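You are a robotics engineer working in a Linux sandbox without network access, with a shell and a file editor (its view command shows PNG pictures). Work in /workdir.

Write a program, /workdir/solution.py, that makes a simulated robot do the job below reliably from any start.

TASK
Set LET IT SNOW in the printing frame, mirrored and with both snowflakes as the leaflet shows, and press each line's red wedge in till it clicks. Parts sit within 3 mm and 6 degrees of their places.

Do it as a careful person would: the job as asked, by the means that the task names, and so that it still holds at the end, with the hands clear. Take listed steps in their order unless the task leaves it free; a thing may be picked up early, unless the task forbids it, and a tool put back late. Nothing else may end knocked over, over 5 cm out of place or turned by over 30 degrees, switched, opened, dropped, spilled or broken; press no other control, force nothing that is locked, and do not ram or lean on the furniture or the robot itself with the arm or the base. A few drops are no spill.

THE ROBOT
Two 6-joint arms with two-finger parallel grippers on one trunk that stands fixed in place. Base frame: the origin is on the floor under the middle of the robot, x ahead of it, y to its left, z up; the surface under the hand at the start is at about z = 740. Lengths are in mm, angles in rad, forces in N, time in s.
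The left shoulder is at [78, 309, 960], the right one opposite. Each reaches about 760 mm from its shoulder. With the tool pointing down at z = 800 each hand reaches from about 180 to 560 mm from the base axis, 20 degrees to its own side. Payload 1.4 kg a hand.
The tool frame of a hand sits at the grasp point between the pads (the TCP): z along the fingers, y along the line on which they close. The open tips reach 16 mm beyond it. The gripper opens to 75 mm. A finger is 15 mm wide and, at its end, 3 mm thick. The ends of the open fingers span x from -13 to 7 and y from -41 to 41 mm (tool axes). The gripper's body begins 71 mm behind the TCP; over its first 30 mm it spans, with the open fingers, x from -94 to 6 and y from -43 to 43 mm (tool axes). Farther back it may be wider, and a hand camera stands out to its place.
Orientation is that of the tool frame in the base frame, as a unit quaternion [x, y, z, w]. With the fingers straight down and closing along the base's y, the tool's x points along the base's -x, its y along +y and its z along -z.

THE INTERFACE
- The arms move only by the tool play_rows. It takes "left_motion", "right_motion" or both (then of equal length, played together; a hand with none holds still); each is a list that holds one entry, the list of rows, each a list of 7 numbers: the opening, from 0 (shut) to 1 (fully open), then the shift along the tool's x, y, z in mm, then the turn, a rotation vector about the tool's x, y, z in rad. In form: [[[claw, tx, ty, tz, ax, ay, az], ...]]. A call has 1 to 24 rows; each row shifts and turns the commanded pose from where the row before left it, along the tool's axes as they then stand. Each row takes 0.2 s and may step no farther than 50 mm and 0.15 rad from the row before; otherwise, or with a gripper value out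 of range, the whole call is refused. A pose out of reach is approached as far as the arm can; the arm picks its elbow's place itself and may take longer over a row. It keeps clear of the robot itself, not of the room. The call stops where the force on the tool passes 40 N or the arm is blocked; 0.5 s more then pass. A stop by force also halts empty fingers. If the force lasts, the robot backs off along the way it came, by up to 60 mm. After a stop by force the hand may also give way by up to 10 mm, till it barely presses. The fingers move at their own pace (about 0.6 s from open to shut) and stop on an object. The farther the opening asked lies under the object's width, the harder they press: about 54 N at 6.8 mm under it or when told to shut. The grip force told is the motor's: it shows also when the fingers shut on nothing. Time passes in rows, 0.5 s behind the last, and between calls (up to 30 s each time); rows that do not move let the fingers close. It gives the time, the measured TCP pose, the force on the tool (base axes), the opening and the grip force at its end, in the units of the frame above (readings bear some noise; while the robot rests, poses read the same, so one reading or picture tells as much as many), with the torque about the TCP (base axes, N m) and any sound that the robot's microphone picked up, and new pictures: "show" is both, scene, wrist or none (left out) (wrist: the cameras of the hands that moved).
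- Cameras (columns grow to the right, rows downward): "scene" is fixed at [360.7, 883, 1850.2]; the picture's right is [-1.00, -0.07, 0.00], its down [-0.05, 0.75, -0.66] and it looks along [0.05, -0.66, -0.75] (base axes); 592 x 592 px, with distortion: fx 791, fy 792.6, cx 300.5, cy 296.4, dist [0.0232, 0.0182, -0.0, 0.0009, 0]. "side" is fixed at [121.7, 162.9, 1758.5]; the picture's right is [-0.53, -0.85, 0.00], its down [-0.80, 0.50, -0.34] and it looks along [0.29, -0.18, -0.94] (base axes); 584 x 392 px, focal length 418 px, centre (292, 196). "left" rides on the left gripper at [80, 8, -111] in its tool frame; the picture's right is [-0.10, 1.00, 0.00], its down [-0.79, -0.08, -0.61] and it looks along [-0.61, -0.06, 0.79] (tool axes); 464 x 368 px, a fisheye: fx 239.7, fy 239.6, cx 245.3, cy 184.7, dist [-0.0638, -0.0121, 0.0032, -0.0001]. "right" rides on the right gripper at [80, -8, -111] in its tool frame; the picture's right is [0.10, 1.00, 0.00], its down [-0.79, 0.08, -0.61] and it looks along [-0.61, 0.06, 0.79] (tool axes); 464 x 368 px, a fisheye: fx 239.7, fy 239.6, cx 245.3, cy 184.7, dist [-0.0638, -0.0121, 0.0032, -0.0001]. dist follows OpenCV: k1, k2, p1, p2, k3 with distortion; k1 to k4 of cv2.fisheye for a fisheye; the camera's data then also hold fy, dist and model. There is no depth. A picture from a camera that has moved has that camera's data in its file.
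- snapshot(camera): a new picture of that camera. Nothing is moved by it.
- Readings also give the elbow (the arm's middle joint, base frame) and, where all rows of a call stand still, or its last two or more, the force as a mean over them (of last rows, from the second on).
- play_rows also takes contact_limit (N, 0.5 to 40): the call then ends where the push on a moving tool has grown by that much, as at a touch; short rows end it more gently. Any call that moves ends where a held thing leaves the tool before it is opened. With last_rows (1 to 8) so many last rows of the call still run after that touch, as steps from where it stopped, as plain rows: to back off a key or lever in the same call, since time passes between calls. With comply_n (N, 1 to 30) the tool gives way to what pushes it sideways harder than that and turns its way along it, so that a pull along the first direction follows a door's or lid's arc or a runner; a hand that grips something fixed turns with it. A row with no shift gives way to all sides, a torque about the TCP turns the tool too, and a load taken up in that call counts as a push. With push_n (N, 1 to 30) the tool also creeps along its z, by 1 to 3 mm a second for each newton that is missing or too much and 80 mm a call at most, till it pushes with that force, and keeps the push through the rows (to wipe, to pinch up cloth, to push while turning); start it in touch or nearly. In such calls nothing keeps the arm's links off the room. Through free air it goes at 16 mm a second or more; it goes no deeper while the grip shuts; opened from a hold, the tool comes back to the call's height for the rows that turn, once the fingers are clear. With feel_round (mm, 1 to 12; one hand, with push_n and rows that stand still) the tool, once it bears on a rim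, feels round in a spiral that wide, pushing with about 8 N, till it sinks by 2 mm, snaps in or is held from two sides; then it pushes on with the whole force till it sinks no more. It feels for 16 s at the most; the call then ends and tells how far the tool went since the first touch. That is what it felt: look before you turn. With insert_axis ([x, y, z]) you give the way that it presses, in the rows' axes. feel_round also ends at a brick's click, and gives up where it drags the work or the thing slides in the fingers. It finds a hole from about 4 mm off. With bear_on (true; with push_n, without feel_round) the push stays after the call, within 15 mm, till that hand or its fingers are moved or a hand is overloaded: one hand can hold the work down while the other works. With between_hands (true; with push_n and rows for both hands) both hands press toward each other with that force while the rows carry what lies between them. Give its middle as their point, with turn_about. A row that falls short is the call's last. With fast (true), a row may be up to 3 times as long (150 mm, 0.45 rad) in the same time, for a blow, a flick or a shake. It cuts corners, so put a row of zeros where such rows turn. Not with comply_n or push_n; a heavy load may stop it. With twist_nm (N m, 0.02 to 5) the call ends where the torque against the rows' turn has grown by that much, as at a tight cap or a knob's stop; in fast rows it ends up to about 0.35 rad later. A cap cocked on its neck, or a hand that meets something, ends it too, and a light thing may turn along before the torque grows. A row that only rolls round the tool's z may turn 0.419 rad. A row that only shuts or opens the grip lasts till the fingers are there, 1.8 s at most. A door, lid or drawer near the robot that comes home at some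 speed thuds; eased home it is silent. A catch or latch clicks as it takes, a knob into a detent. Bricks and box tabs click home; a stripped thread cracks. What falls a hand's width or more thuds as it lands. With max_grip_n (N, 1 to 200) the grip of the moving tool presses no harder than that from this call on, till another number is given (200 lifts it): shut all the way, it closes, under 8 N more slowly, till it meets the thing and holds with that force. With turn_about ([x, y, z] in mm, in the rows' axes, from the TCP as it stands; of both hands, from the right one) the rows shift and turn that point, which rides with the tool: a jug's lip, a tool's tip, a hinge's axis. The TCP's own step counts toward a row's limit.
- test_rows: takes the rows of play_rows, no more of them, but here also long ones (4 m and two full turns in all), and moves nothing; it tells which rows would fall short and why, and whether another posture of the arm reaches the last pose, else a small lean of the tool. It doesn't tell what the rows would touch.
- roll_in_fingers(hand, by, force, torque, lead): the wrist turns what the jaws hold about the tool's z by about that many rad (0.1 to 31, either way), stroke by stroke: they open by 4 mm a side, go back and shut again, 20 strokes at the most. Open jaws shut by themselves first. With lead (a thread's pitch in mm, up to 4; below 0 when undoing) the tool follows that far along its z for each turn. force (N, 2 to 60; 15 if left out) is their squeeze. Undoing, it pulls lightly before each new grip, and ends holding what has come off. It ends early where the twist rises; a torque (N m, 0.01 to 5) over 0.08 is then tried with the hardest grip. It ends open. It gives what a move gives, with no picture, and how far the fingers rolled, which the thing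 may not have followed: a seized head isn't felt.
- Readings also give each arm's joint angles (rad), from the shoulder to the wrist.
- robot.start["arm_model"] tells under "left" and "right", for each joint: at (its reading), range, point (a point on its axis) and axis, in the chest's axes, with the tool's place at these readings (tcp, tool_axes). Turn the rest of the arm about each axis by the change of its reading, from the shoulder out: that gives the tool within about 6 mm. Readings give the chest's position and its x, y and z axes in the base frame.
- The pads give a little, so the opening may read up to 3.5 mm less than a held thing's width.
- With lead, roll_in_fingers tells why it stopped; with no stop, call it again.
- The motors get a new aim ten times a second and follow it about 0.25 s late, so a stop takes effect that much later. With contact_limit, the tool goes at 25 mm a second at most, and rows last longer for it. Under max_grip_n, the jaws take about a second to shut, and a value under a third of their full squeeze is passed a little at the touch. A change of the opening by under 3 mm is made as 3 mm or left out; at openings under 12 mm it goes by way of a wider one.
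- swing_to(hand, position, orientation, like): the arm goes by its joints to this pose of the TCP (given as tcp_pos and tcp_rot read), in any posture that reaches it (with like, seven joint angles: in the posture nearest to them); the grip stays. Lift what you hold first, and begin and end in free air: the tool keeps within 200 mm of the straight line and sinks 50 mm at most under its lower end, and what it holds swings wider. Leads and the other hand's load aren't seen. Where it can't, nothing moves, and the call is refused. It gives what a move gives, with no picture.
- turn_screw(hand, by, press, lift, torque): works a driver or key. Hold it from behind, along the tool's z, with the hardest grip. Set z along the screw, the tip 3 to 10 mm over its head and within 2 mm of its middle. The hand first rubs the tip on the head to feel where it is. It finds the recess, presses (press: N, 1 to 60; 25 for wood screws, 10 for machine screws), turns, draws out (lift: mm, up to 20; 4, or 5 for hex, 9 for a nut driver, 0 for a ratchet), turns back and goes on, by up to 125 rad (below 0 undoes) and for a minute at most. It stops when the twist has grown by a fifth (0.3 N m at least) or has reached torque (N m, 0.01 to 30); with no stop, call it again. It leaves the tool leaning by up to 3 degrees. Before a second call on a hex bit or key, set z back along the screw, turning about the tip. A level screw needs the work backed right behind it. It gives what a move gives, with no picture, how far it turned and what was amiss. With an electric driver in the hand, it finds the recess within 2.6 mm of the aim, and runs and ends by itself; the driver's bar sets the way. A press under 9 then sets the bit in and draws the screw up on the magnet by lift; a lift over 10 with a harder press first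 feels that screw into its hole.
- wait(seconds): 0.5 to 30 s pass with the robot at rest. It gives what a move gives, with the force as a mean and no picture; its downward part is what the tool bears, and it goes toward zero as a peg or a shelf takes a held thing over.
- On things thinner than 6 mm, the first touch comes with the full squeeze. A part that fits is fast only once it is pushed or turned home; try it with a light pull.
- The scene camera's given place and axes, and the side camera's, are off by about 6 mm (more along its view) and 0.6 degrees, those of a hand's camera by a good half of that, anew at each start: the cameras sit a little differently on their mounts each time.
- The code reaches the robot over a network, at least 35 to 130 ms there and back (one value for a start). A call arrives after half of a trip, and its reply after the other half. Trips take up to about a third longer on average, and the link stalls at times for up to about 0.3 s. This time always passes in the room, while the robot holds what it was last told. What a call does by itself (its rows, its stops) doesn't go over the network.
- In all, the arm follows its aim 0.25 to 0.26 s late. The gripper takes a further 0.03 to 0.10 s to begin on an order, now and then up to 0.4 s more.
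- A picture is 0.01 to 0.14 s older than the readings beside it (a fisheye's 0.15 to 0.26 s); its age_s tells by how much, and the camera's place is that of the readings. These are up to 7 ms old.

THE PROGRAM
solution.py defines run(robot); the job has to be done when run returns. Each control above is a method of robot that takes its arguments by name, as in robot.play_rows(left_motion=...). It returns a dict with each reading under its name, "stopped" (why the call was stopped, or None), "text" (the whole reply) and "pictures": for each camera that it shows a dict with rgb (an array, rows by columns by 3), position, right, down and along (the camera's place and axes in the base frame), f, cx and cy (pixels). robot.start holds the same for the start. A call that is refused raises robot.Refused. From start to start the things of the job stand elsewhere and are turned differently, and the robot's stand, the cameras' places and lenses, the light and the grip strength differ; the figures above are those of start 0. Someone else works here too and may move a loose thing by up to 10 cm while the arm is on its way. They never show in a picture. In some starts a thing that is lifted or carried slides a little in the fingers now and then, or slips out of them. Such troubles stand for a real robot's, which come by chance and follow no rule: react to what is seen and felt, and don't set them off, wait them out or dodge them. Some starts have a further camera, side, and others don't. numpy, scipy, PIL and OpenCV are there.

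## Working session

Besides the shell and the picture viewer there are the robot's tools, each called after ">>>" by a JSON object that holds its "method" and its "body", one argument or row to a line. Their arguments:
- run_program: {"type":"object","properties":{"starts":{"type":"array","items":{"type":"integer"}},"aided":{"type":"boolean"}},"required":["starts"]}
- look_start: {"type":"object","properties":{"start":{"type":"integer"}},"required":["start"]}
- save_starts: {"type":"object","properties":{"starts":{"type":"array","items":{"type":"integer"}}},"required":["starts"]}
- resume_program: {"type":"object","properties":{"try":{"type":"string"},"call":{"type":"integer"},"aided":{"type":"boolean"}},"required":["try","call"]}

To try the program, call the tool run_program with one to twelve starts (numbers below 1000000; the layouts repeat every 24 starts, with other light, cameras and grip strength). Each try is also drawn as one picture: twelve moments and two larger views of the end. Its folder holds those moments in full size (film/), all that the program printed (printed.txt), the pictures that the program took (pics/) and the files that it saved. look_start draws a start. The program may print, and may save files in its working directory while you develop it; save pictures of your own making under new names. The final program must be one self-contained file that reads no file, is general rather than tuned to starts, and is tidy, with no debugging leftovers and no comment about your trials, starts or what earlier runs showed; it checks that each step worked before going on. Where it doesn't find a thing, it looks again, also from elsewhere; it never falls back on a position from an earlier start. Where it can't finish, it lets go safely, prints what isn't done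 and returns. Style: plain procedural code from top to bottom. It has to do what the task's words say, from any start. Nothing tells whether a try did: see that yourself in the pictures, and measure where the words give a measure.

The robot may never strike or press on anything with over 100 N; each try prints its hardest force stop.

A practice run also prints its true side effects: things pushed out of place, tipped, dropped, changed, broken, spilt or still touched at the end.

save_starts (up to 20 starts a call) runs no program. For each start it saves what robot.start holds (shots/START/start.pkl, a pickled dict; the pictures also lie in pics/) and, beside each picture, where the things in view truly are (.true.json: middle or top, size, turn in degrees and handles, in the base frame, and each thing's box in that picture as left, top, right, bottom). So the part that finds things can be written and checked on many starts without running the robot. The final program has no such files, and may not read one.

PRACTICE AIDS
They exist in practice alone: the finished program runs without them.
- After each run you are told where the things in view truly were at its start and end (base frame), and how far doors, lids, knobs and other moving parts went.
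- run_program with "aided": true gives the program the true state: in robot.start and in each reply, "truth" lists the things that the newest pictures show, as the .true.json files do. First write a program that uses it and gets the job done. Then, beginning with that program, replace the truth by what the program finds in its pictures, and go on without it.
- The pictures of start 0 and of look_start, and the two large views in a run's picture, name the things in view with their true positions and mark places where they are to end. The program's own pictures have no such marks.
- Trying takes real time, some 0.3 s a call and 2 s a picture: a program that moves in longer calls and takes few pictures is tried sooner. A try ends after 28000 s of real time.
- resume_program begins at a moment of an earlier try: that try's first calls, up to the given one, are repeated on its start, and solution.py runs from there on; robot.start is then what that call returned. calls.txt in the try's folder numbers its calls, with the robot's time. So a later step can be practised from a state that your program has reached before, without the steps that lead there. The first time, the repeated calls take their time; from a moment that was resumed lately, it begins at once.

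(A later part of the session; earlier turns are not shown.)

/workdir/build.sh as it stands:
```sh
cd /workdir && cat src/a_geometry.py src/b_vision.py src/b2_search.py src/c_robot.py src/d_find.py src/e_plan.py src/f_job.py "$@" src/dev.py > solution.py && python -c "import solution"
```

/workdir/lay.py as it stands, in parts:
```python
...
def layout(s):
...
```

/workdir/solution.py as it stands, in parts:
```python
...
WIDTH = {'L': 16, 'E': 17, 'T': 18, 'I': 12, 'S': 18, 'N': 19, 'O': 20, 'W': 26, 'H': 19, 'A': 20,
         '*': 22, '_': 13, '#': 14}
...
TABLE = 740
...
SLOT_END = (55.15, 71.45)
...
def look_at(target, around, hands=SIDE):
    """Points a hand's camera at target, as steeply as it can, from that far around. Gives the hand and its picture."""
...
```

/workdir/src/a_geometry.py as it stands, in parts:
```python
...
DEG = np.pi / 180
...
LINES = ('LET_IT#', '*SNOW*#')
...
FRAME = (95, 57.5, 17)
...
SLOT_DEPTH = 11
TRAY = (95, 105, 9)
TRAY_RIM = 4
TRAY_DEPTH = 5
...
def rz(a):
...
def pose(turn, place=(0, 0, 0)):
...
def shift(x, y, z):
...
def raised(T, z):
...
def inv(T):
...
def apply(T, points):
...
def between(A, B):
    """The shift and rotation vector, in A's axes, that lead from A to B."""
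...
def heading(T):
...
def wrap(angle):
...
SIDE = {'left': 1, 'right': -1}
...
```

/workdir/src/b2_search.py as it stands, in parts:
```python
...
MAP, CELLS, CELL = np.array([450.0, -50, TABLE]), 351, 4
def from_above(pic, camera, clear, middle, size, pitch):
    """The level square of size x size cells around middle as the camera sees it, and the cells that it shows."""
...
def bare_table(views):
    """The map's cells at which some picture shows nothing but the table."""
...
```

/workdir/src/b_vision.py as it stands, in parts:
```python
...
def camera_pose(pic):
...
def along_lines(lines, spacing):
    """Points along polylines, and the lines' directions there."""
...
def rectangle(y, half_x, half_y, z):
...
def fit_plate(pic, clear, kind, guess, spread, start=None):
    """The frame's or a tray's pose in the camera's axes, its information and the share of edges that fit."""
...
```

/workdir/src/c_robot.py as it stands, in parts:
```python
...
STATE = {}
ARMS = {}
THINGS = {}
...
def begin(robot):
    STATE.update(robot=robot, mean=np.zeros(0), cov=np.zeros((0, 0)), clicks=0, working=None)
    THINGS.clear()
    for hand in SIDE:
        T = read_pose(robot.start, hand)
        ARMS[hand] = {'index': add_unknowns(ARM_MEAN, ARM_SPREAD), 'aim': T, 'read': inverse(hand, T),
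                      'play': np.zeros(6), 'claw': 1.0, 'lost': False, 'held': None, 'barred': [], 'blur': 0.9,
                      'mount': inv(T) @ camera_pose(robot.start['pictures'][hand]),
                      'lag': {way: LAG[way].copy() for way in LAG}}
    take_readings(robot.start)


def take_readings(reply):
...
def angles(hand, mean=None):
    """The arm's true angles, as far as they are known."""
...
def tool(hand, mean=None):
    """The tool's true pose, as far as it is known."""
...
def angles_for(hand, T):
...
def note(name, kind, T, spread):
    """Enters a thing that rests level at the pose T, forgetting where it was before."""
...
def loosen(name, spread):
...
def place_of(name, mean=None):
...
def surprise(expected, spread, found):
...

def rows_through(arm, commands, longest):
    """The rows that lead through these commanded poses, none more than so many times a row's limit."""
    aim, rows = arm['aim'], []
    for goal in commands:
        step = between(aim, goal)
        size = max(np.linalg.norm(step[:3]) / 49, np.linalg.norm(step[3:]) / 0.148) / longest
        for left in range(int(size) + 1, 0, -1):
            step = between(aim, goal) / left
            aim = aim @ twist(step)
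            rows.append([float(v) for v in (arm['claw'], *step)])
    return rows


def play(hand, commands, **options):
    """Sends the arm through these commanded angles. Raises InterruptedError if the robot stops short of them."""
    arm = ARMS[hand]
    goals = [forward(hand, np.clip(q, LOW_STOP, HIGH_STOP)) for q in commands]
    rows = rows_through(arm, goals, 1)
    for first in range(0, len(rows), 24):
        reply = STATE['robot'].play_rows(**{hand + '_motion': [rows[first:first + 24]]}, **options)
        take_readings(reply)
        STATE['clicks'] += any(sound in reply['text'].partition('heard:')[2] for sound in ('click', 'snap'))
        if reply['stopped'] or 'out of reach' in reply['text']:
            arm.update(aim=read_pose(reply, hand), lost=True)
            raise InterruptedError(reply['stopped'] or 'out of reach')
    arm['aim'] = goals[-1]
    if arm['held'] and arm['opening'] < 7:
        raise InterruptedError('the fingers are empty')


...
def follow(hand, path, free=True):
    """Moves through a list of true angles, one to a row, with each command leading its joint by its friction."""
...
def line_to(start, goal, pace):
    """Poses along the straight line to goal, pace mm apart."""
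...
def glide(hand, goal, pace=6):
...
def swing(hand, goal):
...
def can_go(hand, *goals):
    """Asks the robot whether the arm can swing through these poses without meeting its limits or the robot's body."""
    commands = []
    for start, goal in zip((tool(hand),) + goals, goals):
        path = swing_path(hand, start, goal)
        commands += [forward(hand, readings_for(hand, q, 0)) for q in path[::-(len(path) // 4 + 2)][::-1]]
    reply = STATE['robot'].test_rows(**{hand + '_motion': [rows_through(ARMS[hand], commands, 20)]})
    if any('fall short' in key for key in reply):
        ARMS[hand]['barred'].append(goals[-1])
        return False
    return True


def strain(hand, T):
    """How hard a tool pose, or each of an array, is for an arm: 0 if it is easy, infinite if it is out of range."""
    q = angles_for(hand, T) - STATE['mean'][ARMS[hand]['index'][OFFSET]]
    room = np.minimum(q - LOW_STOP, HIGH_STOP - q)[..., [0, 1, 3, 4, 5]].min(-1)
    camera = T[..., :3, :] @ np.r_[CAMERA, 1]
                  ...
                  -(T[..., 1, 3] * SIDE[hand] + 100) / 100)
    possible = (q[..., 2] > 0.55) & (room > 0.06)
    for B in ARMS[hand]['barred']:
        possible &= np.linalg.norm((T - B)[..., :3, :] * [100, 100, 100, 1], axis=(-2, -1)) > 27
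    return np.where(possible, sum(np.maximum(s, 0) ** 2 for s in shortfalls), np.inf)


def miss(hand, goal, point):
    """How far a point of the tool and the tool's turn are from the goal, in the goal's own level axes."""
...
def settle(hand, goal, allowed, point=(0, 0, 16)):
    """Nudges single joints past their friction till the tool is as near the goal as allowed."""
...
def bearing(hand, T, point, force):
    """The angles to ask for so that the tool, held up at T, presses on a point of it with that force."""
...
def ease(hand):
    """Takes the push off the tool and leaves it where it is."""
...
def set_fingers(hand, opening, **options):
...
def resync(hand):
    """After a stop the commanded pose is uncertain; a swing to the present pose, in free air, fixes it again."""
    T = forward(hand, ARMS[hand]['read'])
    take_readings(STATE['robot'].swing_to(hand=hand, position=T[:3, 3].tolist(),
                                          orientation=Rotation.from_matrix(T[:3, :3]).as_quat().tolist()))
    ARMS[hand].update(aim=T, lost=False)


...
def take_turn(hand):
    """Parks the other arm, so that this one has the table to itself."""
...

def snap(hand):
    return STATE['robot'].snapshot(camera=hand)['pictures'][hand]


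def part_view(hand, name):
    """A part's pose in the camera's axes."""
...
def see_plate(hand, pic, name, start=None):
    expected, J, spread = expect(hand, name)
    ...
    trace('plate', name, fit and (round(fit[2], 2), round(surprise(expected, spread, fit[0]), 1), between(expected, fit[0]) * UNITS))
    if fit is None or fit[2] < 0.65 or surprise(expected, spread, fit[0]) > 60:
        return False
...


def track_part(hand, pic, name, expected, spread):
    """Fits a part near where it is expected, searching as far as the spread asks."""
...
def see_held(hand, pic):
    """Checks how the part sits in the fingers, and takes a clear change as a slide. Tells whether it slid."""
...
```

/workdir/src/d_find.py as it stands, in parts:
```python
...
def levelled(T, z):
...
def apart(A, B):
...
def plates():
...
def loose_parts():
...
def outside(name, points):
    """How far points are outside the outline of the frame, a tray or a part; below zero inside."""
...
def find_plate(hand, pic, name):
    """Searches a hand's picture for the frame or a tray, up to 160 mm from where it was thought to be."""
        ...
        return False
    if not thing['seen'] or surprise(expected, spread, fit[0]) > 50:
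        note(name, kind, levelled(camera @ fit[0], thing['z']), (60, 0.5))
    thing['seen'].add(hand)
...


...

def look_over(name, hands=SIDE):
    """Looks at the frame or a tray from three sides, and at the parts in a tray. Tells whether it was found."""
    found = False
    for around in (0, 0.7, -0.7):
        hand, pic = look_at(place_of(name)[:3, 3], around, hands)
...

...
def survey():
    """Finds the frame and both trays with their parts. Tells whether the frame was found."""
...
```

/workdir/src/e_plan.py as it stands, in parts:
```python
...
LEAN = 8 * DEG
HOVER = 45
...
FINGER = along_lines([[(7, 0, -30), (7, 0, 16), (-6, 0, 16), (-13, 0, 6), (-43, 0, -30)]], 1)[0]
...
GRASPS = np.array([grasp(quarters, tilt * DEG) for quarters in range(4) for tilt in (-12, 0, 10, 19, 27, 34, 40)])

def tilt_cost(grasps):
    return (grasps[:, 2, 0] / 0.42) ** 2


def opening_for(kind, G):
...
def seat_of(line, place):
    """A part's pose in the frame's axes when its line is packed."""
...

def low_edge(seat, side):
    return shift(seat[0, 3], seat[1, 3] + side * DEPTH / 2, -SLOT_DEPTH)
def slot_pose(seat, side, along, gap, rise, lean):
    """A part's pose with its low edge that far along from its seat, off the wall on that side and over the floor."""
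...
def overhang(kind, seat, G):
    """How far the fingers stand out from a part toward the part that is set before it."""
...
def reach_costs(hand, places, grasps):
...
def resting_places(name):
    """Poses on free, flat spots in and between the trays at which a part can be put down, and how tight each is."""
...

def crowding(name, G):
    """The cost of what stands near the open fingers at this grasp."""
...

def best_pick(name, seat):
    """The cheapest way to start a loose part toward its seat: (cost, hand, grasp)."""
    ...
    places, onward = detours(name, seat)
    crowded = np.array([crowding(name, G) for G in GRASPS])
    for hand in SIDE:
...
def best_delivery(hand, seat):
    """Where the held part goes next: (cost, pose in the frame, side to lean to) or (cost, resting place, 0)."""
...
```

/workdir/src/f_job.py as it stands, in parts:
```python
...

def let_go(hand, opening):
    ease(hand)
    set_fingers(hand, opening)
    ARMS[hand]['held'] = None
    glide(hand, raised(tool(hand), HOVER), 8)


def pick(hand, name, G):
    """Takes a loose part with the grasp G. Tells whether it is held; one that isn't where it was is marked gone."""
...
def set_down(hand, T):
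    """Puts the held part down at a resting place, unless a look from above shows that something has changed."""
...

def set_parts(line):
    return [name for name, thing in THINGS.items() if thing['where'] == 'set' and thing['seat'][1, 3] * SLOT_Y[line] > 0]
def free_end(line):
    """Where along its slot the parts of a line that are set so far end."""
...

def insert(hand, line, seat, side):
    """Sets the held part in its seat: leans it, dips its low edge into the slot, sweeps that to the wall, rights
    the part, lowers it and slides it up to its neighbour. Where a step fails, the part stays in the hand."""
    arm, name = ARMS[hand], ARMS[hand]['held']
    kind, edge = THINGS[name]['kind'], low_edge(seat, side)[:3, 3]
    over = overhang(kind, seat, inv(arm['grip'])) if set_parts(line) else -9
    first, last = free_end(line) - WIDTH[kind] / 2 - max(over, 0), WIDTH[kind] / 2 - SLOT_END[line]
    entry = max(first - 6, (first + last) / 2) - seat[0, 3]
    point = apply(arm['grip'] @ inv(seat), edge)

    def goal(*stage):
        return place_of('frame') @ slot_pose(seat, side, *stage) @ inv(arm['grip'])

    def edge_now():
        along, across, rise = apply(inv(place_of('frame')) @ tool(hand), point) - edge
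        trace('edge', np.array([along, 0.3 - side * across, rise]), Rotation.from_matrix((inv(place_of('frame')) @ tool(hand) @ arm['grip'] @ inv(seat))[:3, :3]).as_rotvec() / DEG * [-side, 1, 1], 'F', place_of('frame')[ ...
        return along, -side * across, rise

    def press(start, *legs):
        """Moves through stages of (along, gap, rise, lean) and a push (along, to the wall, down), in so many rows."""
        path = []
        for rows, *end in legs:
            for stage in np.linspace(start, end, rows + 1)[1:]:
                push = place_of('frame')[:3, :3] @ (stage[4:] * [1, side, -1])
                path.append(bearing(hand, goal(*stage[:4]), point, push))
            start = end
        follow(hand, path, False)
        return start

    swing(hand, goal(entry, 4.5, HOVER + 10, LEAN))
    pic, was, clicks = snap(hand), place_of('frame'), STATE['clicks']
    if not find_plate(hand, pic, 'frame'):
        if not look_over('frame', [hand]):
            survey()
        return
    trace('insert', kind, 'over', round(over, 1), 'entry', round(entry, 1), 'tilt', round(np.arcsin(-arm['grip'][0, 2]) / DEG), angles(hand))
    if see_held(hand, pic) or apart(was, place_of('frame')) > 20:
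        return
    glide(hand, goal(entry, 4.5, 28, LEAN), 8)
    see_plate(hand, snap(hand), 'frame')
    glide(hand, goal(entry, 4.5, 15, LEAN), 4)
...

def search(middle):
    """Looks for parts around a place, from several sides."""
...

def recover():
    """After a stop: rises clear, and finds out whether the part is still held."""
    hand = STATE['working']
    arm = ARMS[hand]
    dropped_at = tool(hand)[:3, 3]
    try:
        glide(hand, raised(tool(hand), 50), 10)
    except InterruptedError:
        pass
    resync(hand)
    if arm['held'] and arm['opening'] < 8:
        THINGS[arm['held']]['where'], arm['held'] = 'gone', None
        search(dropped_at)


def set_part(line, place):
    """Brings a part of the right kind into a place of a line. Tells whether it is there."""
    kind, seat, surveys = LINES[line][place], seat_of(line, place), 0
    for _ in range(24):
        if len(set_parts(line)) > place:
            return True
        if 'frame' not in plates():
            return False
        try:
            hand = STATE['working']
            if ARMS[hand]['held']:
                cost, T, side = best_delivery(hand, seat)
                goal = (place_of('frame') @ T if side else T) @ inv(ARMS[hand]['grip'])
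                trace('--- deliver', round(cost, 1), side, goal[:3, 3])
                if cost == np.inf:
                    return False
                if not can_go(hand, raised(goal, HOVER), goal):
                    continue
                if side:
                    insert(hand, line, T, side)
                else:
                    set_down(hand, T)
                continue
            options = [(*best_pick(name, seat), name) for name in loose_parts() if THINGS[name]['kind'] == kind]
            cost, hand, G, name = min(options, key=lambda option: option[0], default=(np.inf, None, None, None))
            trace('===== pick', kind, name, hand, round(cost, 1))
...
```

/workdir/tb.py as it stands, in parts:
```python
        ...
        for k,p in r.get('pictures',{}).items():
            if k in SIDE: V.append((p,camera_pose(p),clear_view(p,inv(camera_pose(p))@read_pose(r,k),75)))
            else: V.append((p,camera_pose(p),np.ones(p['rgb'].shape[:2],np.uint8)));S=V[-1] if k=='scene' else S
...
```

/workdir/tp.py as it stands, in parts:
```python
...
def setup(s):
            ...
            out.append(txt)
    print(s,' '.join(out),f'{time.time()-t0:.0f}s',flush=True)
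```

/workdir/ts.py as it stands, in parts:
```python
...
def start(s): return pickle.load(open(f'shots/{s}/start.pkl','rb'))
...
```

View /workdir/v/a.png

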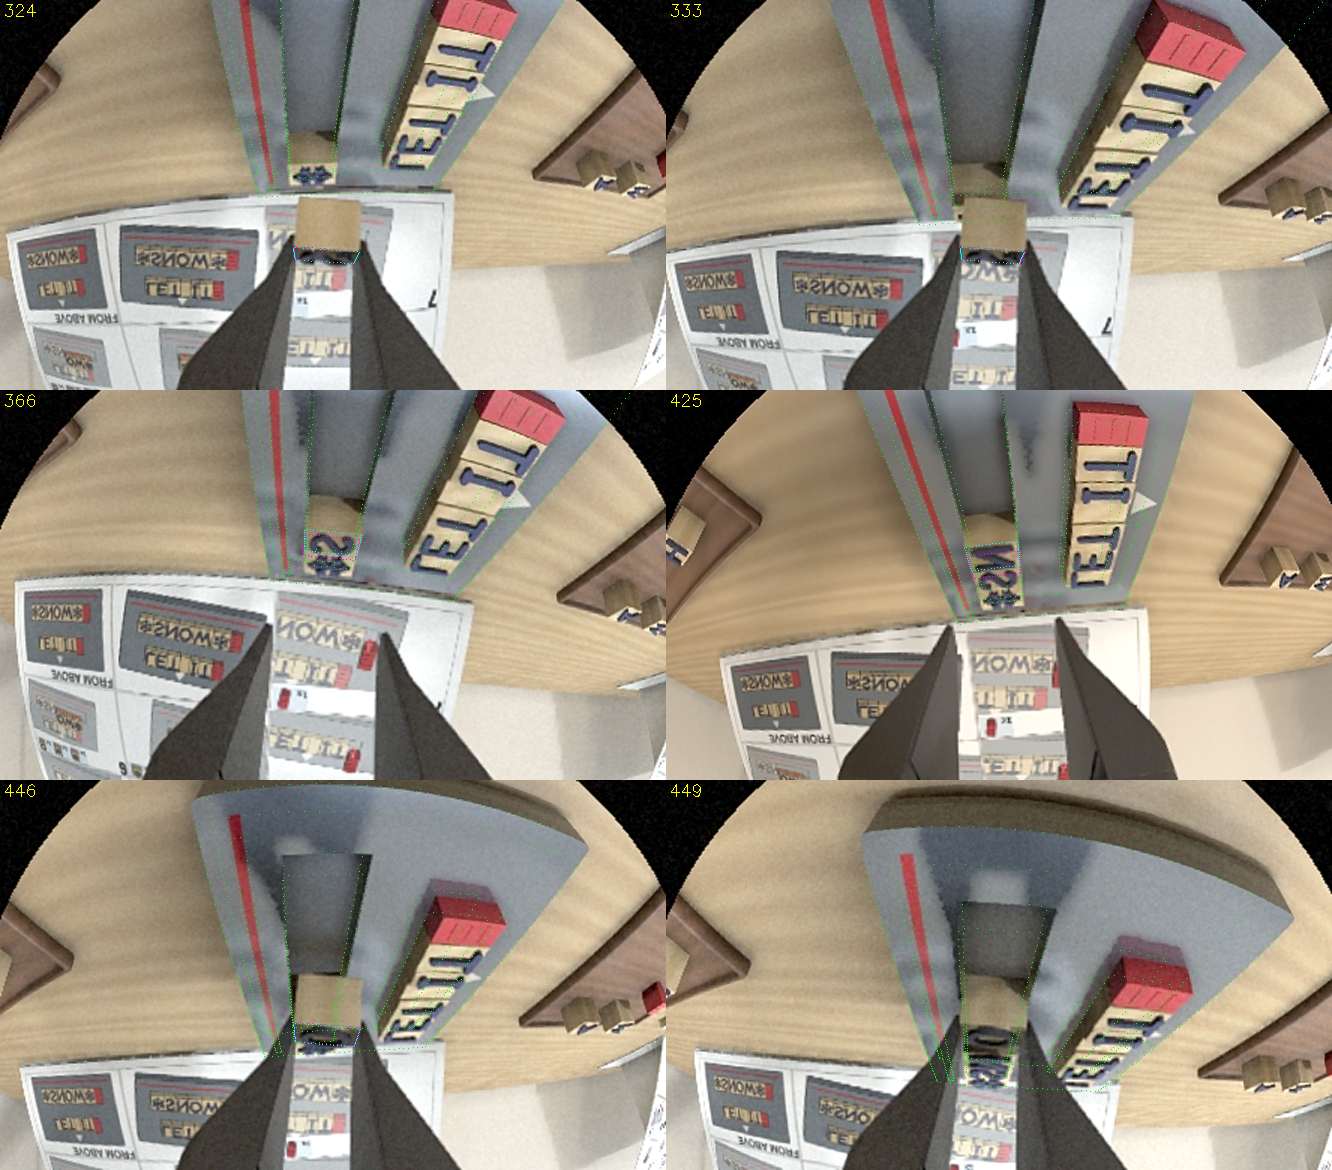

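```bash
cd /workdir; sed -i "s/inv(camera_pose(p))@read_pose(r,k),75/inv(camera_pose(st['pictures'][k]))@read_pose(st,k),75/" tb.py; python tb.py 012_start4 012_start12 013_start2 014_start0
```

```text
10
10
10
10[ WARN:0@1.652] global loadsave.cpp:1063 imwrite_ Unsupported depth image for selected encoder is fallbacked to CV_8U.
```

View /workdir/v/a.png

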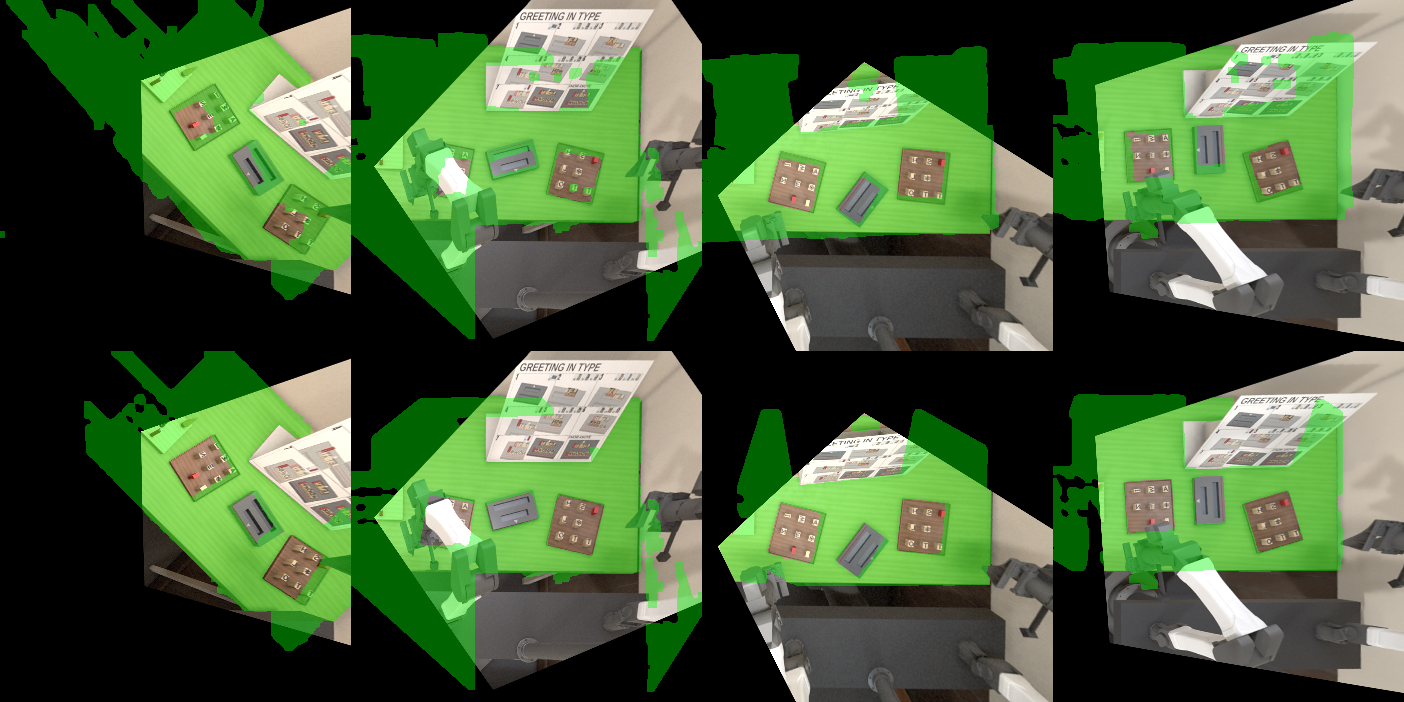

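```bash
cd /workdir; python - <<'E'
def sub(path, a, b):
    s=open(path).read(); assert s.count(a)==1, (path, a, s.count(a)); open(path,'w').write(s.replace(a,b))
f='src/e_plan.py'
s=open(f).read()
a=s.index('def crowding(');b=s.index('def best_pick(')
s=s[:a]+'''def crowding(name, G, opening):
    """The cost of what stands near the open fingers at this grasp of a thing."""
    points = np.vstack([FINGER + np.outer(opening / 2 + thick, [0, side, 0])
                        for side in (-1, 1) for thick in (0 * FINGER[:, 2], 6 - FINGER[:, 2] / 5.5)])
    points = apply(place_of(name) @ G, points)
    room = min((outside(other, points[points[:, 2] < place_of(other)[2, 3] + 2]).min(initial=99)
                for other, thing in THINGS.items() if other != name and thing['where'] in ('loose', 'set')), default=99)
    return (max(7 - room, 0) / 2) ** 2 if room > 1 else np.inf


'''+s[b:]
s=s.replace("crowding(name, G) for G in GRASPS]", "crowding(name, G, opening_for(kind, G)) for G in GRASPS]")
s+='''

def cargo(name):
    return [part for part in loose_parts() if outside(name, place_of(part)[:3, 3]) < 0]


def seats_to_fill():
    return [(line, place) for line, signs in enumerate(LINES) for place in range(len(set_parts(line)), len(signs))]


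def hardship(name, places):
    """How hard the rest of the job is to reach with the frame or a tray at each of these poses."""
    wanted = [LINES[line][place] for line, place in seats_to_fill()]
    if name == 'frame':
        targets, grasps, bearable = [seat_of(*seat) for seat in seats_to_fill()], LENGTHWISE, 1.5
    else:
        targets = [inv(place_of(name)) @ place_of(part) for part in cargo(name) if THINGS[part]['kind'] in wanted]
        grasps, bearable = GRASPS, 4
        for part in loose_parts():
            if THINGS[part]['kind'] in wanted:
                wanted.remove(THINGS[part]['kind'])
        if wanted:
            targets += [shift(x, y, 15) for x in (-60, 60) for y in (-60, 60)]
    total = np.zeros(len(places))
    for T in targets:
        cost = np.min([reach_costs(hand, places @ T, grasps) + tilt_cost(grasps) for hand in SIDE], (0, 2))
        total += np.clip(cost - bearable, 0, 20)
    return total


def slide_paths(name, steps, bare):
    """The poses through which the frame or a tray slides for each step (x, y, turn), and which paths are free."""
    T, half = place_of(name), (FRAME if name == 'frame' else TRAY)[:2]
    paths = np.array([[shift(*step[:2], 0) @ T @ pose(rz(step[2])) for step in np.outer(np.arange(1, 9) / 8, whole)]
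                      for whole in steps])
    rim = along_lines([rectangle(0, *half, 0)], 14)[0]
    points = rim @ paths[..., :3, :3].swapaxes(-1, -2) + paths[..., None, :3, 3]
    cells = np.clip(np.int32((points - MAP)[..., :2] / CELL + CELLS / 2), 0, CELLS - 1)
    free = bare[cells[..., 1], cells[..., 0]] | (outside(name, points) < 15)
    for other in set(plates() + loose_parts()) - {name, *cargo(name)}:
        free &= outside(other, points) > min(12, outside(other, apply(T, rim)).min() - 1)
    return paths, free.all((1, 2))


def pinches(name):
    """The tool's poses, in the axes of the frame or a tray, that straddle one of its walls, and the opening for it."""
    if name == 'frame':
        walls = [shift(x, y, 8.5 - SLOT_DEPTH) for x in (-30, 0, 30) for y in (-46.9, 0, 46.9)]
    else:
        walls = [pose(rz(quarters * np.pi / 2)) @ shift(along, TRAY[1 - quarters % 2] - TRAY_RIM / 2, 8.5 - TRAY_DEPTH)
                 for quarters in range(4) for along in (-60, -30, 0, 30, 60)]
    return np.array([wall @ G for wall in walls for G in LENGTHWISE if abs(G[2, 0]) < 0.6]), 44 if name == 'frame' else 26


def best_slide(name, paths, costs):
    """The cheapest of these paths of the frame or a tray that a hand can lead it along: (hand, pinch, path)."""
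    grasps, opening = pinches(name)
    fixed = 2 * tilt_cost(grasps) + [crowding(name, G, opening) for G in grasps]
    options = []
    for i in np.argsort(costs)[:150]:
        for hand in SIDE:
            cost = reach_costs(hand, np.array([place_of(name), *paths[i, 1::2]]), grasps).max(0) + fixed
            options.append((costs[i] + cost.min(), hand, grasps[cost.argmin()], paths[i]))
    cost, *slide = min(options, key=lambda option: option[0], default=(np.inf,))
    trace('slide cost', name, round(cost, 1))
    return slide if cost < np.inf else None
'''
s=s.replace("""

def tilt_cost(""", """LENGTHWISE = GRASPS[abs(GRASPS[:, 1, 1]) > 0.9]


def tilt_cost(""")
open(f,'w').write(s)

f='src/f_job.py'
s=open(f).read()
a=s.index('def set_parts(');b=s.index('def insert(')
moved=s[a:b];s=s[:a]+s[b:]
open(f,'w').write(s)
sub('src/e_plan.py', 'def low_edge(', moved+'def low_edge(')

sub(f, "def search(middle):", '''def drag(name, hand, G, path):
    """Pinches a wall of the frame or a tray, slides it over the table along the path, and looks where it is."""
    arm, opening, planned = ARMS[hand], pinches(name)[1], place_of(name)
    if not look_over(name, [hand], 1) or apart(planned, place_of(name)) > 15:
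        return
    goal = place_of(name) @ G
    if not can_go(hand, raised(goal, HOVER), goal, path[-1] @ G):
        return
    arm['claw'] = opening / 75
    swing(hand, raised(goal, HOVER))
    if not find_plate(hand, snap(hand), name) or apart(planned, place_of(name)) > 15:
        return
    goal = place_of(name) @ G
    glide(hand, raised(goal, 14))
    settle(hand, raised(goal, 14), np.array([4, 2, 3, 2 * DEG, 3 * DEG, 2 * DEG]))
    try:
        follow(hand, [bearing(hand, raised(goal, 14 - 14 * share), (0, 0, 16), [0, 0, -4 * share ** 2])
                      for share in np.linspace(0, 1, 8)[1:]], False)
        trace('pinch', arm['force'], miss(hand, goal, (0, 0, 16)) * UNITS)
        ease(hand)
        set_fingers(hand, 0, max_grip_n=60)
        began, grip = place_of(name), inv(place_of(name)) @ tool(hand)
        load = {part: inv(began) @ place_of(part) for part in cargo(name)}
        stages = [T for start, end in zip([began, *path], path) for T in line_to(start, end, 5)]
        follow(hand, [angles_for(hand, T @ grip) for T in stages], False)
        trace('dragged', arm['opening'], arm['force'], between(path[-1], tool(hand) @ inv(grip)) * UNITS)
        note(name, THINGS[name]['kind'], levelled(tool(hand) @ inv(grip), began[2, 3]), (8, 0.08))
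        for part, T in load.items():
            note(part, THINGS[part]['kind'], place_of(name) @ T, (8, 0.08))
    finally:
        let_go(hand, opening)
    look_over(name)


def bring_near():
    """Slides the frame, or else a tray, to where the arms reach it better. Tells whether there was one to slide."""
    steps = np.array([(x, y, turn * DEG) for x in range(-180, 181, 20) for y in range(-180, 181, 20)
                      for turn in range(-75, 76, 15)])
    for name in plates():
        now = hardship(name, place_of(name)[None])[0]
        trace('hardship', name, round(now, 1))
        if now > 8:
            paths, free = slide_paths(name, steps, bare_table(look_out()))
            paths, costs = paths[free], hardship(name, paths[free, -1]) + np.linalg.norm(steps[free] / [60, 60, 0.5], axis=1)
            slide = best_slide(name, paths[costs < now - 4], costs[costs < now - 4])
            if slide:
                trace('===== slide', name, slide[0], between(place_of(name), slide[2][-1]) * UNITS, hardship(name, slide[2][-1:]))
                if name != 'frame':
                    THINGS[name].setdefault('home', place_of(name))
                drag(name, *slide)
                return True
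    return False


def put_back(home):
    """Slides the tray that came from this pose back to it. Tells whether it is there."""
    for attempt in range(5):
        trays = [name for name in plates() if name != 'frame' and apart(place_of(name), home) < 270]
        if not trays:
            survey()
            continue
        name = min(trays, key=lambda name: apart(place_of(name), home))
        way = np.r_[home[:2, 3] - place_of(name)[:2, 3], wrap(2 * (heading(home) - heading(place_of(name)))) / 2]
        trace('===== back', name, way)
        if np.hypot(*way[:2]) + 85 * abs(way[2]) < 32:
            return True
        offsets = np.array([(x, y, turn * DEG) for x in range(-20, 21, 10) for y in range(-20, 21, 10) for turn in (-6, 0, 6)])
        paths, free = slide_paths(name, way + offsets, bare_table(look_out()))
        slide = best_slide(name, paths[free], np.linalg.norm(offsets[free] / [5, 5, 0.06], axis=1))
        if slide:
            drag(name, *slide)
    return False


def search(middle):''')

f='src/d_find.py'
sub(f, '''def look_over(name, hands=SIDE):
    """Looks at the frame or a tray from three sides, and at the parts in a tray. Tells whether it was found."""
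    found = False
    for around in (0, 0.7, -0.7):''', '''def look_over(name, hands=SIDE, sides=3):
    """Looks at the frame or a tray from so many sides, and at the parts in a tray. Tells whether it was found."""
    found = False
    for around in (0, 0.7, -0.7)[:sides]:''')
sub(f, """    if not thing['seen'] or surprise(expected, spread, fit[0]) > 50:
""", """    if thing['seen'] and surprise(expected, spread, fit[0]) > 50:
        unmoved = fit_plate(pic, clear, kind, expected, spread)
        fit = unmoved if unmoved and unmoved[2] > fit[2] - 0.02 else fit
    if not thing['seen'] or surprise(expected, spread, fit[0]) > 50:
""")
sub('src/c_robot.py', "fit[2] < 0.65 or surprise", "fit[2] < 0.52 or surprise")
E
cat > td.py <<'E'
from tp import *
exec(open('src/f_job.py').read())
np.set_printoptions(precision=1,suppress=True,linewidth=170)
UNITS = np.array([1, 1, 1, 1 / DEG, 1 / DEG, 1 / DEG])
def trace(*a):
    if a[0]!='hardship' or a[2]>3: print(*a,end='; ')
ims=[]
for s in map(int,sys.argv[1:]) if sys.argv[1:] else range(24):
    setup(s);st=lay.start(s);t0=time.time();print(s,end=': ')
    P=[(k,T) for k,T in lay.layout(s)[2]]
    for n in ('tray 1','tray 2'):
        Q=np.array([T[:3,3] for k,T in P if apart(T,place_of(n))<110]);Tn=place_of(n)
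    V=[(p,camera_pose(p),np.ones(p['rgb'].shape[:2],np.uint8)) for k,p in st['pictures'].items() if k not in SIDE]
    look_out=lambda:V
    im=from_above(*V[0],MAP,CELLS,CELL)[0];im=np.clip(im/np.percentile(im,99),0,1)**.7*255;b=bare_table(V);im[b]=im[b]*.7+[0,60,0];im=cv2.resize(im.astype(np.uint8),None,fx=2,fy=2);did=[]
    def drag(name,hand,G,path):
        B=place_of(name);load={p:inv(B)@place_of(p) for p in cargo(name)};note(name,THINGS[name]['kind'],path[-1],(1,.01));did.append(1)
        for p,T in load.items(): note(p,THINGS[p]['kind'],path[-1]@T,(1,.01))
        px=lambda X:np.int32(((X-MAP)[...,:2]/CELL+CELLS//2)*2)
        for T,c in((B,(255,255,0)),(path[-1],(255,0,0))):
            cv2.polylines(im,[px(apply(T,rectangle(0,*(FRAME if name=='frame' else TRAY)[:2],0)))],True,c,1);cv2.polylines(im,[px(apply(T@G,[(0,-20,11),(0,20,11)]))],False,c,3)
        print('tilt',int(np.arcsin(-G[2,0])/DEG),end='; ')
    for _ in range(4):
        if not bring_near(): break
    print(f'{time.time()-t0:.0f}s',flush=True)
    if did: o=np.ascontiguousarray(im.transpose(1,0,2)[::-1,::-1][100:500,150:650]);cv2.putText(o,str(s),(3,16),0,.6,(0,255,255));ims.append(o)
ims+=[ims[0]*0]*(-len(ims)%3)
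cv2.imwrite('v/a.png',np.vstack([np.hstack(ims[i:i+3]) for i in range(0,len(ims),3)])[...,::-1])
E
bash build.sh; python td.py
```

```text
0: hardship frame 5.9; 0s
1: 0s
2: 0s
3: 0s
4: hardship tray 1 80.2; ===== slide tray 1 right [-56.6 102.    0.    0.    0.  -15. ] [0.]; tilt 26; 3s
5: 0s
6: 0s
7: 0s
8: hardship frame 6.2; 0s
9: 0s
10: hardship frame 3.1; 0s
11: hardship tray 1 40.0; ===== slide tray 1 right [-35.6  18.2   0.    0.    0.    0. ] [0.]; tilt 0; 3s
12: 0s
13: hardship tray 1 80.0; ===== slide tray 1 right [-31.8  50.9   0.    0.    0.  -45. ] [0.]; tilt 19; 3s
14: 0s
15: 0s
16: hardship frame 6.2; 0s
17: 0s
18: 0s
19: 0s
20: 0s
21: 0s
22: hardship frame 130.7; ===== slide frame left [-125.4  -16.7    0.     0.     0.     0. ] [0.3]; tilt 34; 2s
23: 0s
```

View /workdir/v/a.png

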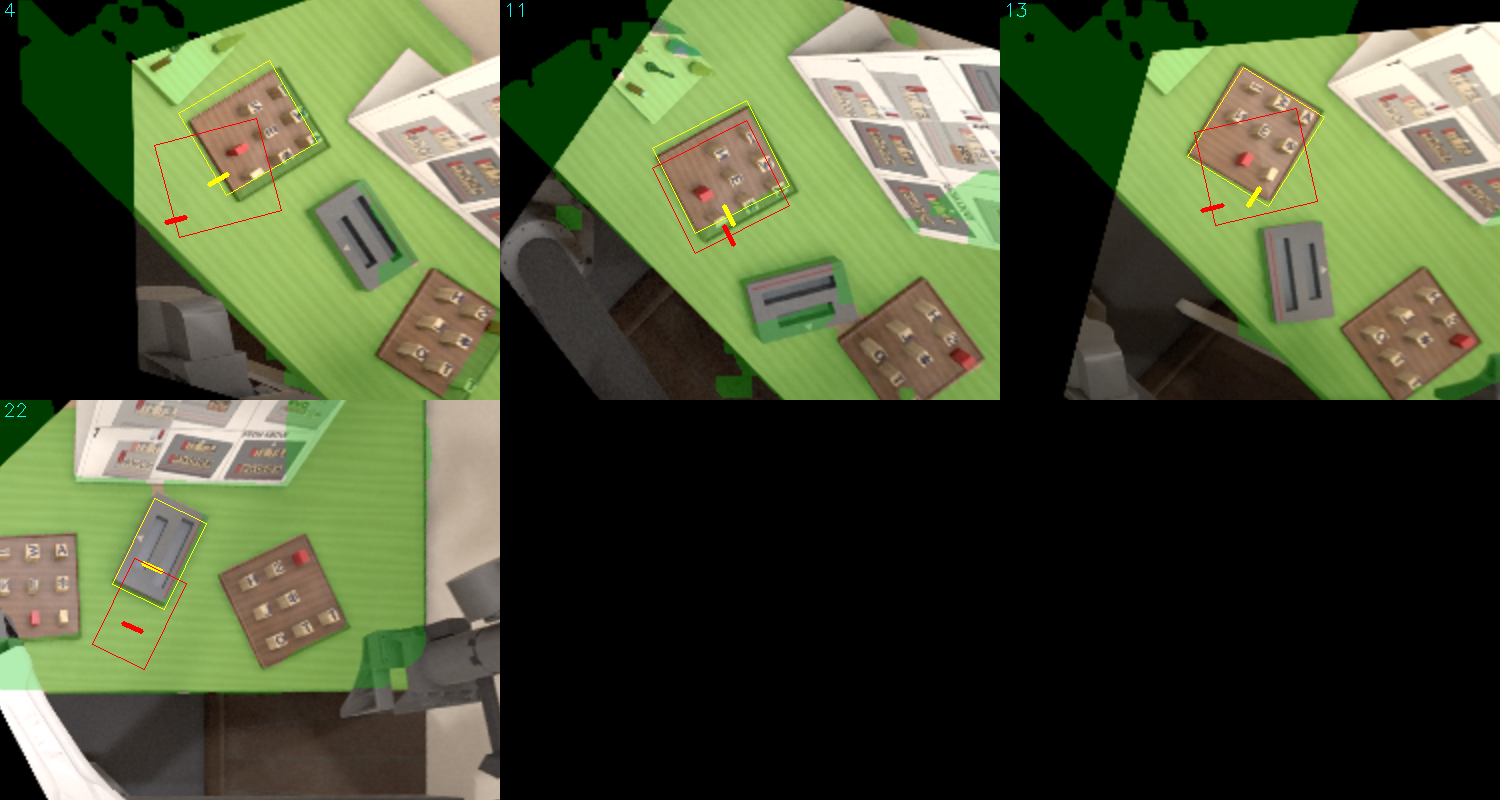

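```bash
cd /workdir; python - <<'E'
def sub(path, a, b):
    s=open(path).read(); assert s.count(a)==1, (path, a, s.count(a)); open(path,'w').write(s.replace(a,b))
f='src/c_robot.py'
sub(f, '''def rows_through(''', '''def ask(control, **arguments):
    """Calls one of the robot's controls, and counts the clicks that it has heard."""
    reply = getattr(STATE['robot'], control)(**arguments)
    STATE['clicks'] += any(sound in reply['text'].partition('heard:')[2] for sound in ('click', 'snap'))
    return reply


def rows_through(''')
sub(f, """        reply = STATE['robot'].play_rows(**{hand + '_motion': [rows[first:first + 24]]}, **options)
        take_readings(reply)
        STATE['clicks'] += any(sound in reply['text'].partition('heard:')[2] for sound in ('click', 'snap'))
""", """        reply = ask('play_rows', **{hand + '_motion': [rows[first:first + 24]]}, **options)
        take_readings(reply)
""")
sub(f, "reply = STATE['robot'].test_rows(**", "reply = ask('test_rows', **")
sub(f, "ARMS[hand]['barred'].append(goals[-1])", "ARMS[hand]['shunned'].append((goals[-1], np.inf))")
sub(f, "'barred': []", "'shunned': []")
sub(f, """    possible = (q[..., 2] > 0.55) & (room > 0.06)
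    for B in ARMS[hand]['barred']:
        possible &= np.linalg.norm((T - B)[..., :3, :] * [100, 100, 100, 1], axis=(-2, -1)) > 27
    return np.where(possible, sum(np.maximum(s, 0) ** 2 for s in shortfalls), np.inf)
""", """    cost = np.where((q[..., 2] > 0.55) & (room > 0.06), sum(np.maximum(s, 0) ** 2 for s in shortfalls), np.inf)
    for failed, penalty in ARMS[hand]['shunned']:
        cost += np.where(np.linalg.norm((T - failed)[..., :3, :] * [100, 100, 100, 1], axis=(-2, -1)) < 22, penalty, 0)
    return cost
""")
sub(f, """    take_readings(STATE['robot'].swing_to(hand=hand, position=T[:3, 3].tolist(),
                                          orientation=Rotation.from_matrix(T[:3, :3]).as_quat().tolist()))
    ARMS[hand].update(aim=T, lost=False)
""", """    ARMS[hand]['lost'] = False
    try:
        take_readings(ask('swing_to', hand=hand, position=T[:3, 3].tolist(),
                          orientation=Rotation.from_matrix(T[:3, :3]).as_quat().tolist()))
        ARMS[hand]['aim'] = T
    except STATE['robot'].Refused:
        pass
""")
sub(f, """def snap(hand):
    return STATE['robot'].snapshot(camera=hand)['pictures'][hand]
""", """def snap(camera):
    return ask('snapshot', camera=camera)['pictures'][camera]
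""")
sub('src/e_plan.py', "        total += np.clip(cost - bearable, 0, 20)\n", "        total += np.clip(cost - bearable, 0, 20) + 0.2 * np.minimum(cost, bearable)\n")
f='src/f_job.py'
sub(f, "if now > 8:", "if now > 13:")
s=open(f).read()
a=s.index('def insert(');b=s.index('def drag(')
s=s[:a]+'''def insert(hand, line, seat, side):
    """Sets the held part in its seat: leans it, dips its low edge into the slot, sweeps that to the wall, rights
    the part and lowers it. Then slides it up to its neighbour, or presses the wedge till it clicks.
    Tells whether it went in; if not, it stays in the hand."""
    arm, name, clicks = ARMS[hand], ARMS[hand]['held'], STATE['clicks']
    kind, edge = THINGS[name]['kind'], low_edge(seat, side)[:3, 3]
    over = overhang(kind, seat, inv(arm['grip'])) if set_parts(line) else -9
    first, last = free_end(line) - WIDTH[kind] / 2 - max(over, 0), WIDTH[kind] / 2 - SLOT_END[line]
    entry = max(first - 6, (first + last) / 2) - seat[0, 3]
    point = apply(arm['grip'] @ inv(seat), edge)

    def goal(*stage):
        return place_of('frame') @ slot_pose(seat, side, *stage) @ inv(arm['grip'])

    def edge_now():
        """How far the low edge is along from its seat, across, and over the slot's floor."""
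        off = apply(inv(place_of('frame')) @ tool(hand), point) - edge
        trace('edge', off * [1, -side, 1] + [0, 0.3, 0], Rotation.from_matrix((inv(place_of('frame')) @ tool(hand) @ arm['grip'] @ inv(seat))[:3, :3]).as_rotvec() / DEG * [-side, 1, 1], 'F', place_of('frame')[:3, :3].T @ arm['force'] * [-1, -side, 1])
        return off

    def press(start, *legs):
        """Moves through stages of (along, gap, rise, lean) and a push (along, to the wall, down), in so many rows."""
        path = []
        for rows, *end in legs:
            for stage in np.linspace(start, end, rows + 1)[1:]:
                push = place_of('frame')[:3, :3] @ (stage[4:] * [1, side, -1])
                path.append(bearing(hand, goal(*stage[:4]), point, push))
            start = end
        follow(hand, path, False)
        return start

    def line_up():
        swing(hand, goal(entry, 4.5, HOVER + 10, LEAN))
        pic, was = snap(hand), place_of('frame')
        trace('insert', kind, 'over', round(over, 1), 'entry', round(entry, 1), 'tilt', round(np.arcsin(-arm['grip'][0, 2]) / DEG), angles(hand))
        if not find_plate(hand, pic, 'frame') or see_held(hand, pic) or apart(was, place_of('frame')) > 20:
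            return False
        glide(hand, goal(entry, 4.5, 28, LEAN), 8)
        if not see_plate(hand, snap(hand), 'frame'):
            return False
        glide(hand, goal(entry, 4.5, 15, LEAN), 4)
        allowed = np.array([1.1 if kind == '#' else 1.6, 1.5, 2, 1.5 * DEG, 2 * DEG, 0.7 * DEG])
        for attempt in range(4):
            settle(hand, goal(entry, 4.5, 15, LEAN), allowed, point)
            pic = snap(hand)
            if not see_plate(hand, pic, 'frame') or see_held(hand, pic):
                return False
            edge_now()
            if (abs(miss(hand, goal(entry, 4.5, 15, LEAN), point)) < (1.3 + 0.2 * attempt) * allowed).all():
                return True
        return False

    def lower():
        stage = press((entry, 4.5, 15, LEAN, 0, 0, 0), (5, entry, 4.5, 8, LEAN, 0, 0, 1.5))
        if edge_now()[2] > 10.2:
            return False
        press(stage, (5, entry, 0, 7.5, LEAN, 0, 3, 1.5), (7, entry, 0, 4.5, 2 * DEG, 0, 2, 2), (4, entry, 0, 0, 0, 0, 0.5, 3))
        return see_plate(hand, snap(hand), 'frame') and edge_now()[2] < (8 if kind == '#' else 3.5)

    try:
        down, stage = line_up() and lower(), (entry, 0, 0, 0, 0, 0.5, 3)
        if down and kind == '#':
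            for push in (9, 14, 19, 25):
                if STATE['clicks'] == clicks:
                    stage = press(stage, (4, entry, 0, 0, 0, 0, 0, push))
                    edge_now()
            press(stage, (3, entry, 0, 0, 0, 0, 0, 2))
        elif down:
            end = (0, 0.3, 1.5, 0, 2.5, 0, 0) if over < -0.5 else (-over - 2, 0.3, 1.5, 0, 0, 0, 0)
            press(stage, (2, entry, 0.3, 1.5, 0, 0, 0, 0), (5, *end))
    except InterruptedError:
        if kind != '#' or STATE['clicks'] == clicks:
            raise
    if not (STATE['clicks'] > clicks if kind == '#' else down):
        trace('RETRY')
        ease(hand)
        glide(hand, raised(goal(entry, 0, 0, 0), HOVER + 10), 6) if False else glide(hand, raised(tool(hand), max(10, 830 - tool(hand)[2, 3])), 6)
        return False
    seat = shift(min(edge_now()[0], 0), 0, 0) @ seat
    end = seat[0, 3] + WIDTH[kind] / 2
    for other in sorted(set_parts(line), key=lambda n: THINGS[n]['seat'][0, 3]):
        half = WIDTH[THINGS[other]['kind']] / 2
        THINGS[other]['seat'][0, 3] = max(THINGS[other]['seat'][0, 3], end + half)
        end = THINGS[other]['seat'][0, 3] + half
    THINGS[name].update(where='set', seat=seat)
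    let_go(hand, 42)
    loosen('frame', (0.3, 0.002))
    return True


def see_set(hand, pic, name):
    """Checks that a part stands in its slot, and measures how far along."""
    expected = part_view(hand, name)
    fit = track_part(hand, pic, name, expected, np.diag(np.array([3, 0.4, 0.4, DEG, DEG, DEG]) ** 2))
    if fit:
        THINGS[name]['seat'] = THINGS[name]['seat'] @ shift(between(expected, fit[0])[0], 0, 0)
    return bool(fit)


def check_set(hand, name):
    """Looks whether the part that was just let go stands in its slot; if no view shows it there, it is searched for."""
    pic = snap(hand)
    if see_plate(hand, pic, 'frame') and see_set(hand, pic, name):
        return
    for around in (0, 0.7, -0.7):
        hand, pic = look_at(place_of('frame')[:3, 3], around)
        if hand and find_plate(hand, pic, 'frame') and see_set(hand, pic, name):
            return
    trace('UNSEEN', name)
    THINGS[name]['where'] = 'gone'
    search(place_of('frame')[:3, 3])


def check_frame(hand, line):
    """Finds the frame again, and the parts that are set in a line."""
    for around in (0, 0.7, -0.7):
        _, pic = look_at(place_of('frame')[:3, 3], around, [hand])
        if pic and find_plate(hand, pic, 'frame'):
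            for name in set_parts(line):
                see_set(hand, pic, name)
            return
    survey()


'''.replace("glide(hand, raised(goal(entry, 0, 0, 0), HOVER + 10), 6) if False else glide(hand, raised(tool(hand), max(10, 830 - tool(hand)[2, 3])), 6)", "rise(hand)")+s[b:]
s=s.replace('''def let_go(hand, opening):
    ease(hand)
    set_fingers(hand, opening)
    ARMS[hand]['held'] = None
    glide(hand, raised(tool(hand), HOVER), 8)
''', '''def rise(hand):
    """Goes straight up till the fingers, and a part in them, are clear of all that stands on the table."""
    glide(hand, raised(tool(hand), max(TABLE + 75 - tool(hand)[2, 3], 5)), 8)


def let_go(hand, opening):
    ARMS[hand]['held'] = None
    ease(hand)
    set_fingers(hand, opening)
    rise(hand)
''').replace("glide(hand, raised(tool(hand), HOVER), 8)", "rise(hand)")
a=s.index('def recover(')
s=s[:a]+'''def recover():
    """After a stop: rises clear, and looks for the part if it has left the fingers."""
    hand = STATE['working']
    arm, stopped_at = ARMS[hand], tool(hand)[:3, 3]
    for _ in range(2):
        try:
            rise(hand)
        except InterruptedError:
            pass
        if arm['held'] and arm['opening'] < 7:
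            THINGS[arm['held']]['where'], arm['held'] = 'gone', None
            return search(stopped_at)
        if not arm['lost']:
            return
        resync(hand)


def carefully(step, *arguments):
    """Takes a step of the job, and recovers if the robot stops it. Gives what the step gives, or None if stopped."""
    for _ in range(3):
        try:
            return step(*arguments)
        except InterruptedError as stop:
            trace('STOP', stop)
            step, arguments = recover, ()


def fetch(kind, seat):
    """Picks up the loose part of a kind that is easiest to bring to a seat. Gives False if there is none to reach."""
    options = [(*best_pick(name, seat), name) for name in loose_parts() if THINGS[name]['kind'] == kind]
    cost, hand, G, name = min(options, key=lambda option: option[0], default=(np.inf, None, None, None))
    trace('===== pick', kind, name, hand, round(cost, 1))
    if cost == np.inf:
        return False
    take_turn(hand)
    goal = place_of(name) @ G
    if can_go(hand, raised(goal, HOVER), goal):
        ARMS[hand]['shunned'].append((goal, 1))
        if not pick(hand, name, G):
            return search(goal[:3, 3])
        ARMS[hand]['shunned'].pop()


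def deliver(hand, line, seat):
    """Brings the held part into its seat, or to where it can be taken in a better way. Gives False if it can't."""
    arm, name = ARMS[hand], ARMS[hand]['held']
    cost, T, side = best_delivery(hand, seat)
    trace('--- deliver', round(cost, 1), side)
    if cost == np.inf:
        return False
    goal = (place_of('frame') @ T if side else T) @ inv(arm['grip'])
    if not can_go(hand, raised(goal, HOVER), goal):
        return None
    if not side:
        return set_down(hand, T)
    arm['shunned'].append((goal, 1.2))
    if not insert(hand, line, T, side):
        check_frame(hand, line)
    elif THINGS[name]['kind'] != '#':
        check_set(hand, name)


def set_part(line, place):
    """Brings a part of the right kind into a place of a line. Tells whether it is there."""
    seat, remedies = seat_of(line, place), [bring_near, survey, bring_near, survey]
    for arm in ARMS.values():
        arm['shunned'] = []
    for _ in range(30):
        if len(set_parts(line)) > place:
            return True
        if 'frame' not in plates():
            stuck = True
        elif ARMS[STATE['working']]['held']:
            stuck = carefully(deliver, STATE['working'], line, seat) is False
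        else:
            stuck = carefully(fetch, LINES[line][place], seat) is False
        if stuck and not remedies:
            break
        if stuck:
            carefully(remedies.pop(0))
    return len(set_parts(line)) > place


def put_away(hand):
    """Puts the held part down at the nearest free place, or else lowers it where it is."""
    arm = ARMS[hand]
    places, _ = resting_places(arm['held']) if 'frame' in plates() else (np.zeros((0, 4, 4)), None)
    costs = reach_costs(hand, places, inv(arm['grip'])[None])[:, 0]
    if np.isfinite(costs).any():
        set_down(hand, places[costs.argmin()])


def run(robot):
    begin(robot)
    for _ in range(2):
        if carefully(survey):
            break
    for n, t in THINGS.items():
        if t['where'] == 'loose': trace('HAVE', n, place_of(n)[:3, 3], int(heading(place_of(n)) / DEG))
    for _ in range(4):
        if carefully(bring_near) is False:
            break
    for line, place in seats_to_fill():
        if not set_part(line, place):
            print(f'Not done: line {line + 1} from place {place + 1} on' + (', and line 2.' if line == 0 else '.'))
            break
    for _ in range(3):
        if ARMS[STATE['working']]['held']:
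            carefully(put_away, STATE['working'])
    for home in STATE['homes']:
        if not any(carefully(put_back, home) for _ in range(2)):
            print('Not done: a tray is not back in its place.')
    carefully(park, STATE['working'])
'''
s=s.replace("""                if name != 'frame':
                    THINGS[name].setdefault('home', place_of(name))
""", """                if name != 'frame' and all(apart(home, place_of(name)) > 270 for home in STATE['homes']):
                    STATE['homes'].append(place_of(name))
""").replace("    for name in plates():\n        now = hardship", "    for name in plates() if not ARMS[STATE['working']]['held'] else []:\n        now = hardship")
open(f,'w').write(s)
sub('src/c_robot.py', "clicks=0, working=None)", "clicks=0, working=None, homes=[])")
E
bash build.sh; python -m pyflakes solution.py 2>&1 | head; python td.py 4 11 13 22 0 8
```

```text
python3.13: No module named pyflakes
4: Traceback (most recent call last):
  File "/workdir/td.py", line 24, in <module>
    if not bring_near(): break
           ~~~~~~~~~~^^
  File "<string>", line 238, in bring_near
KeyError: None
```

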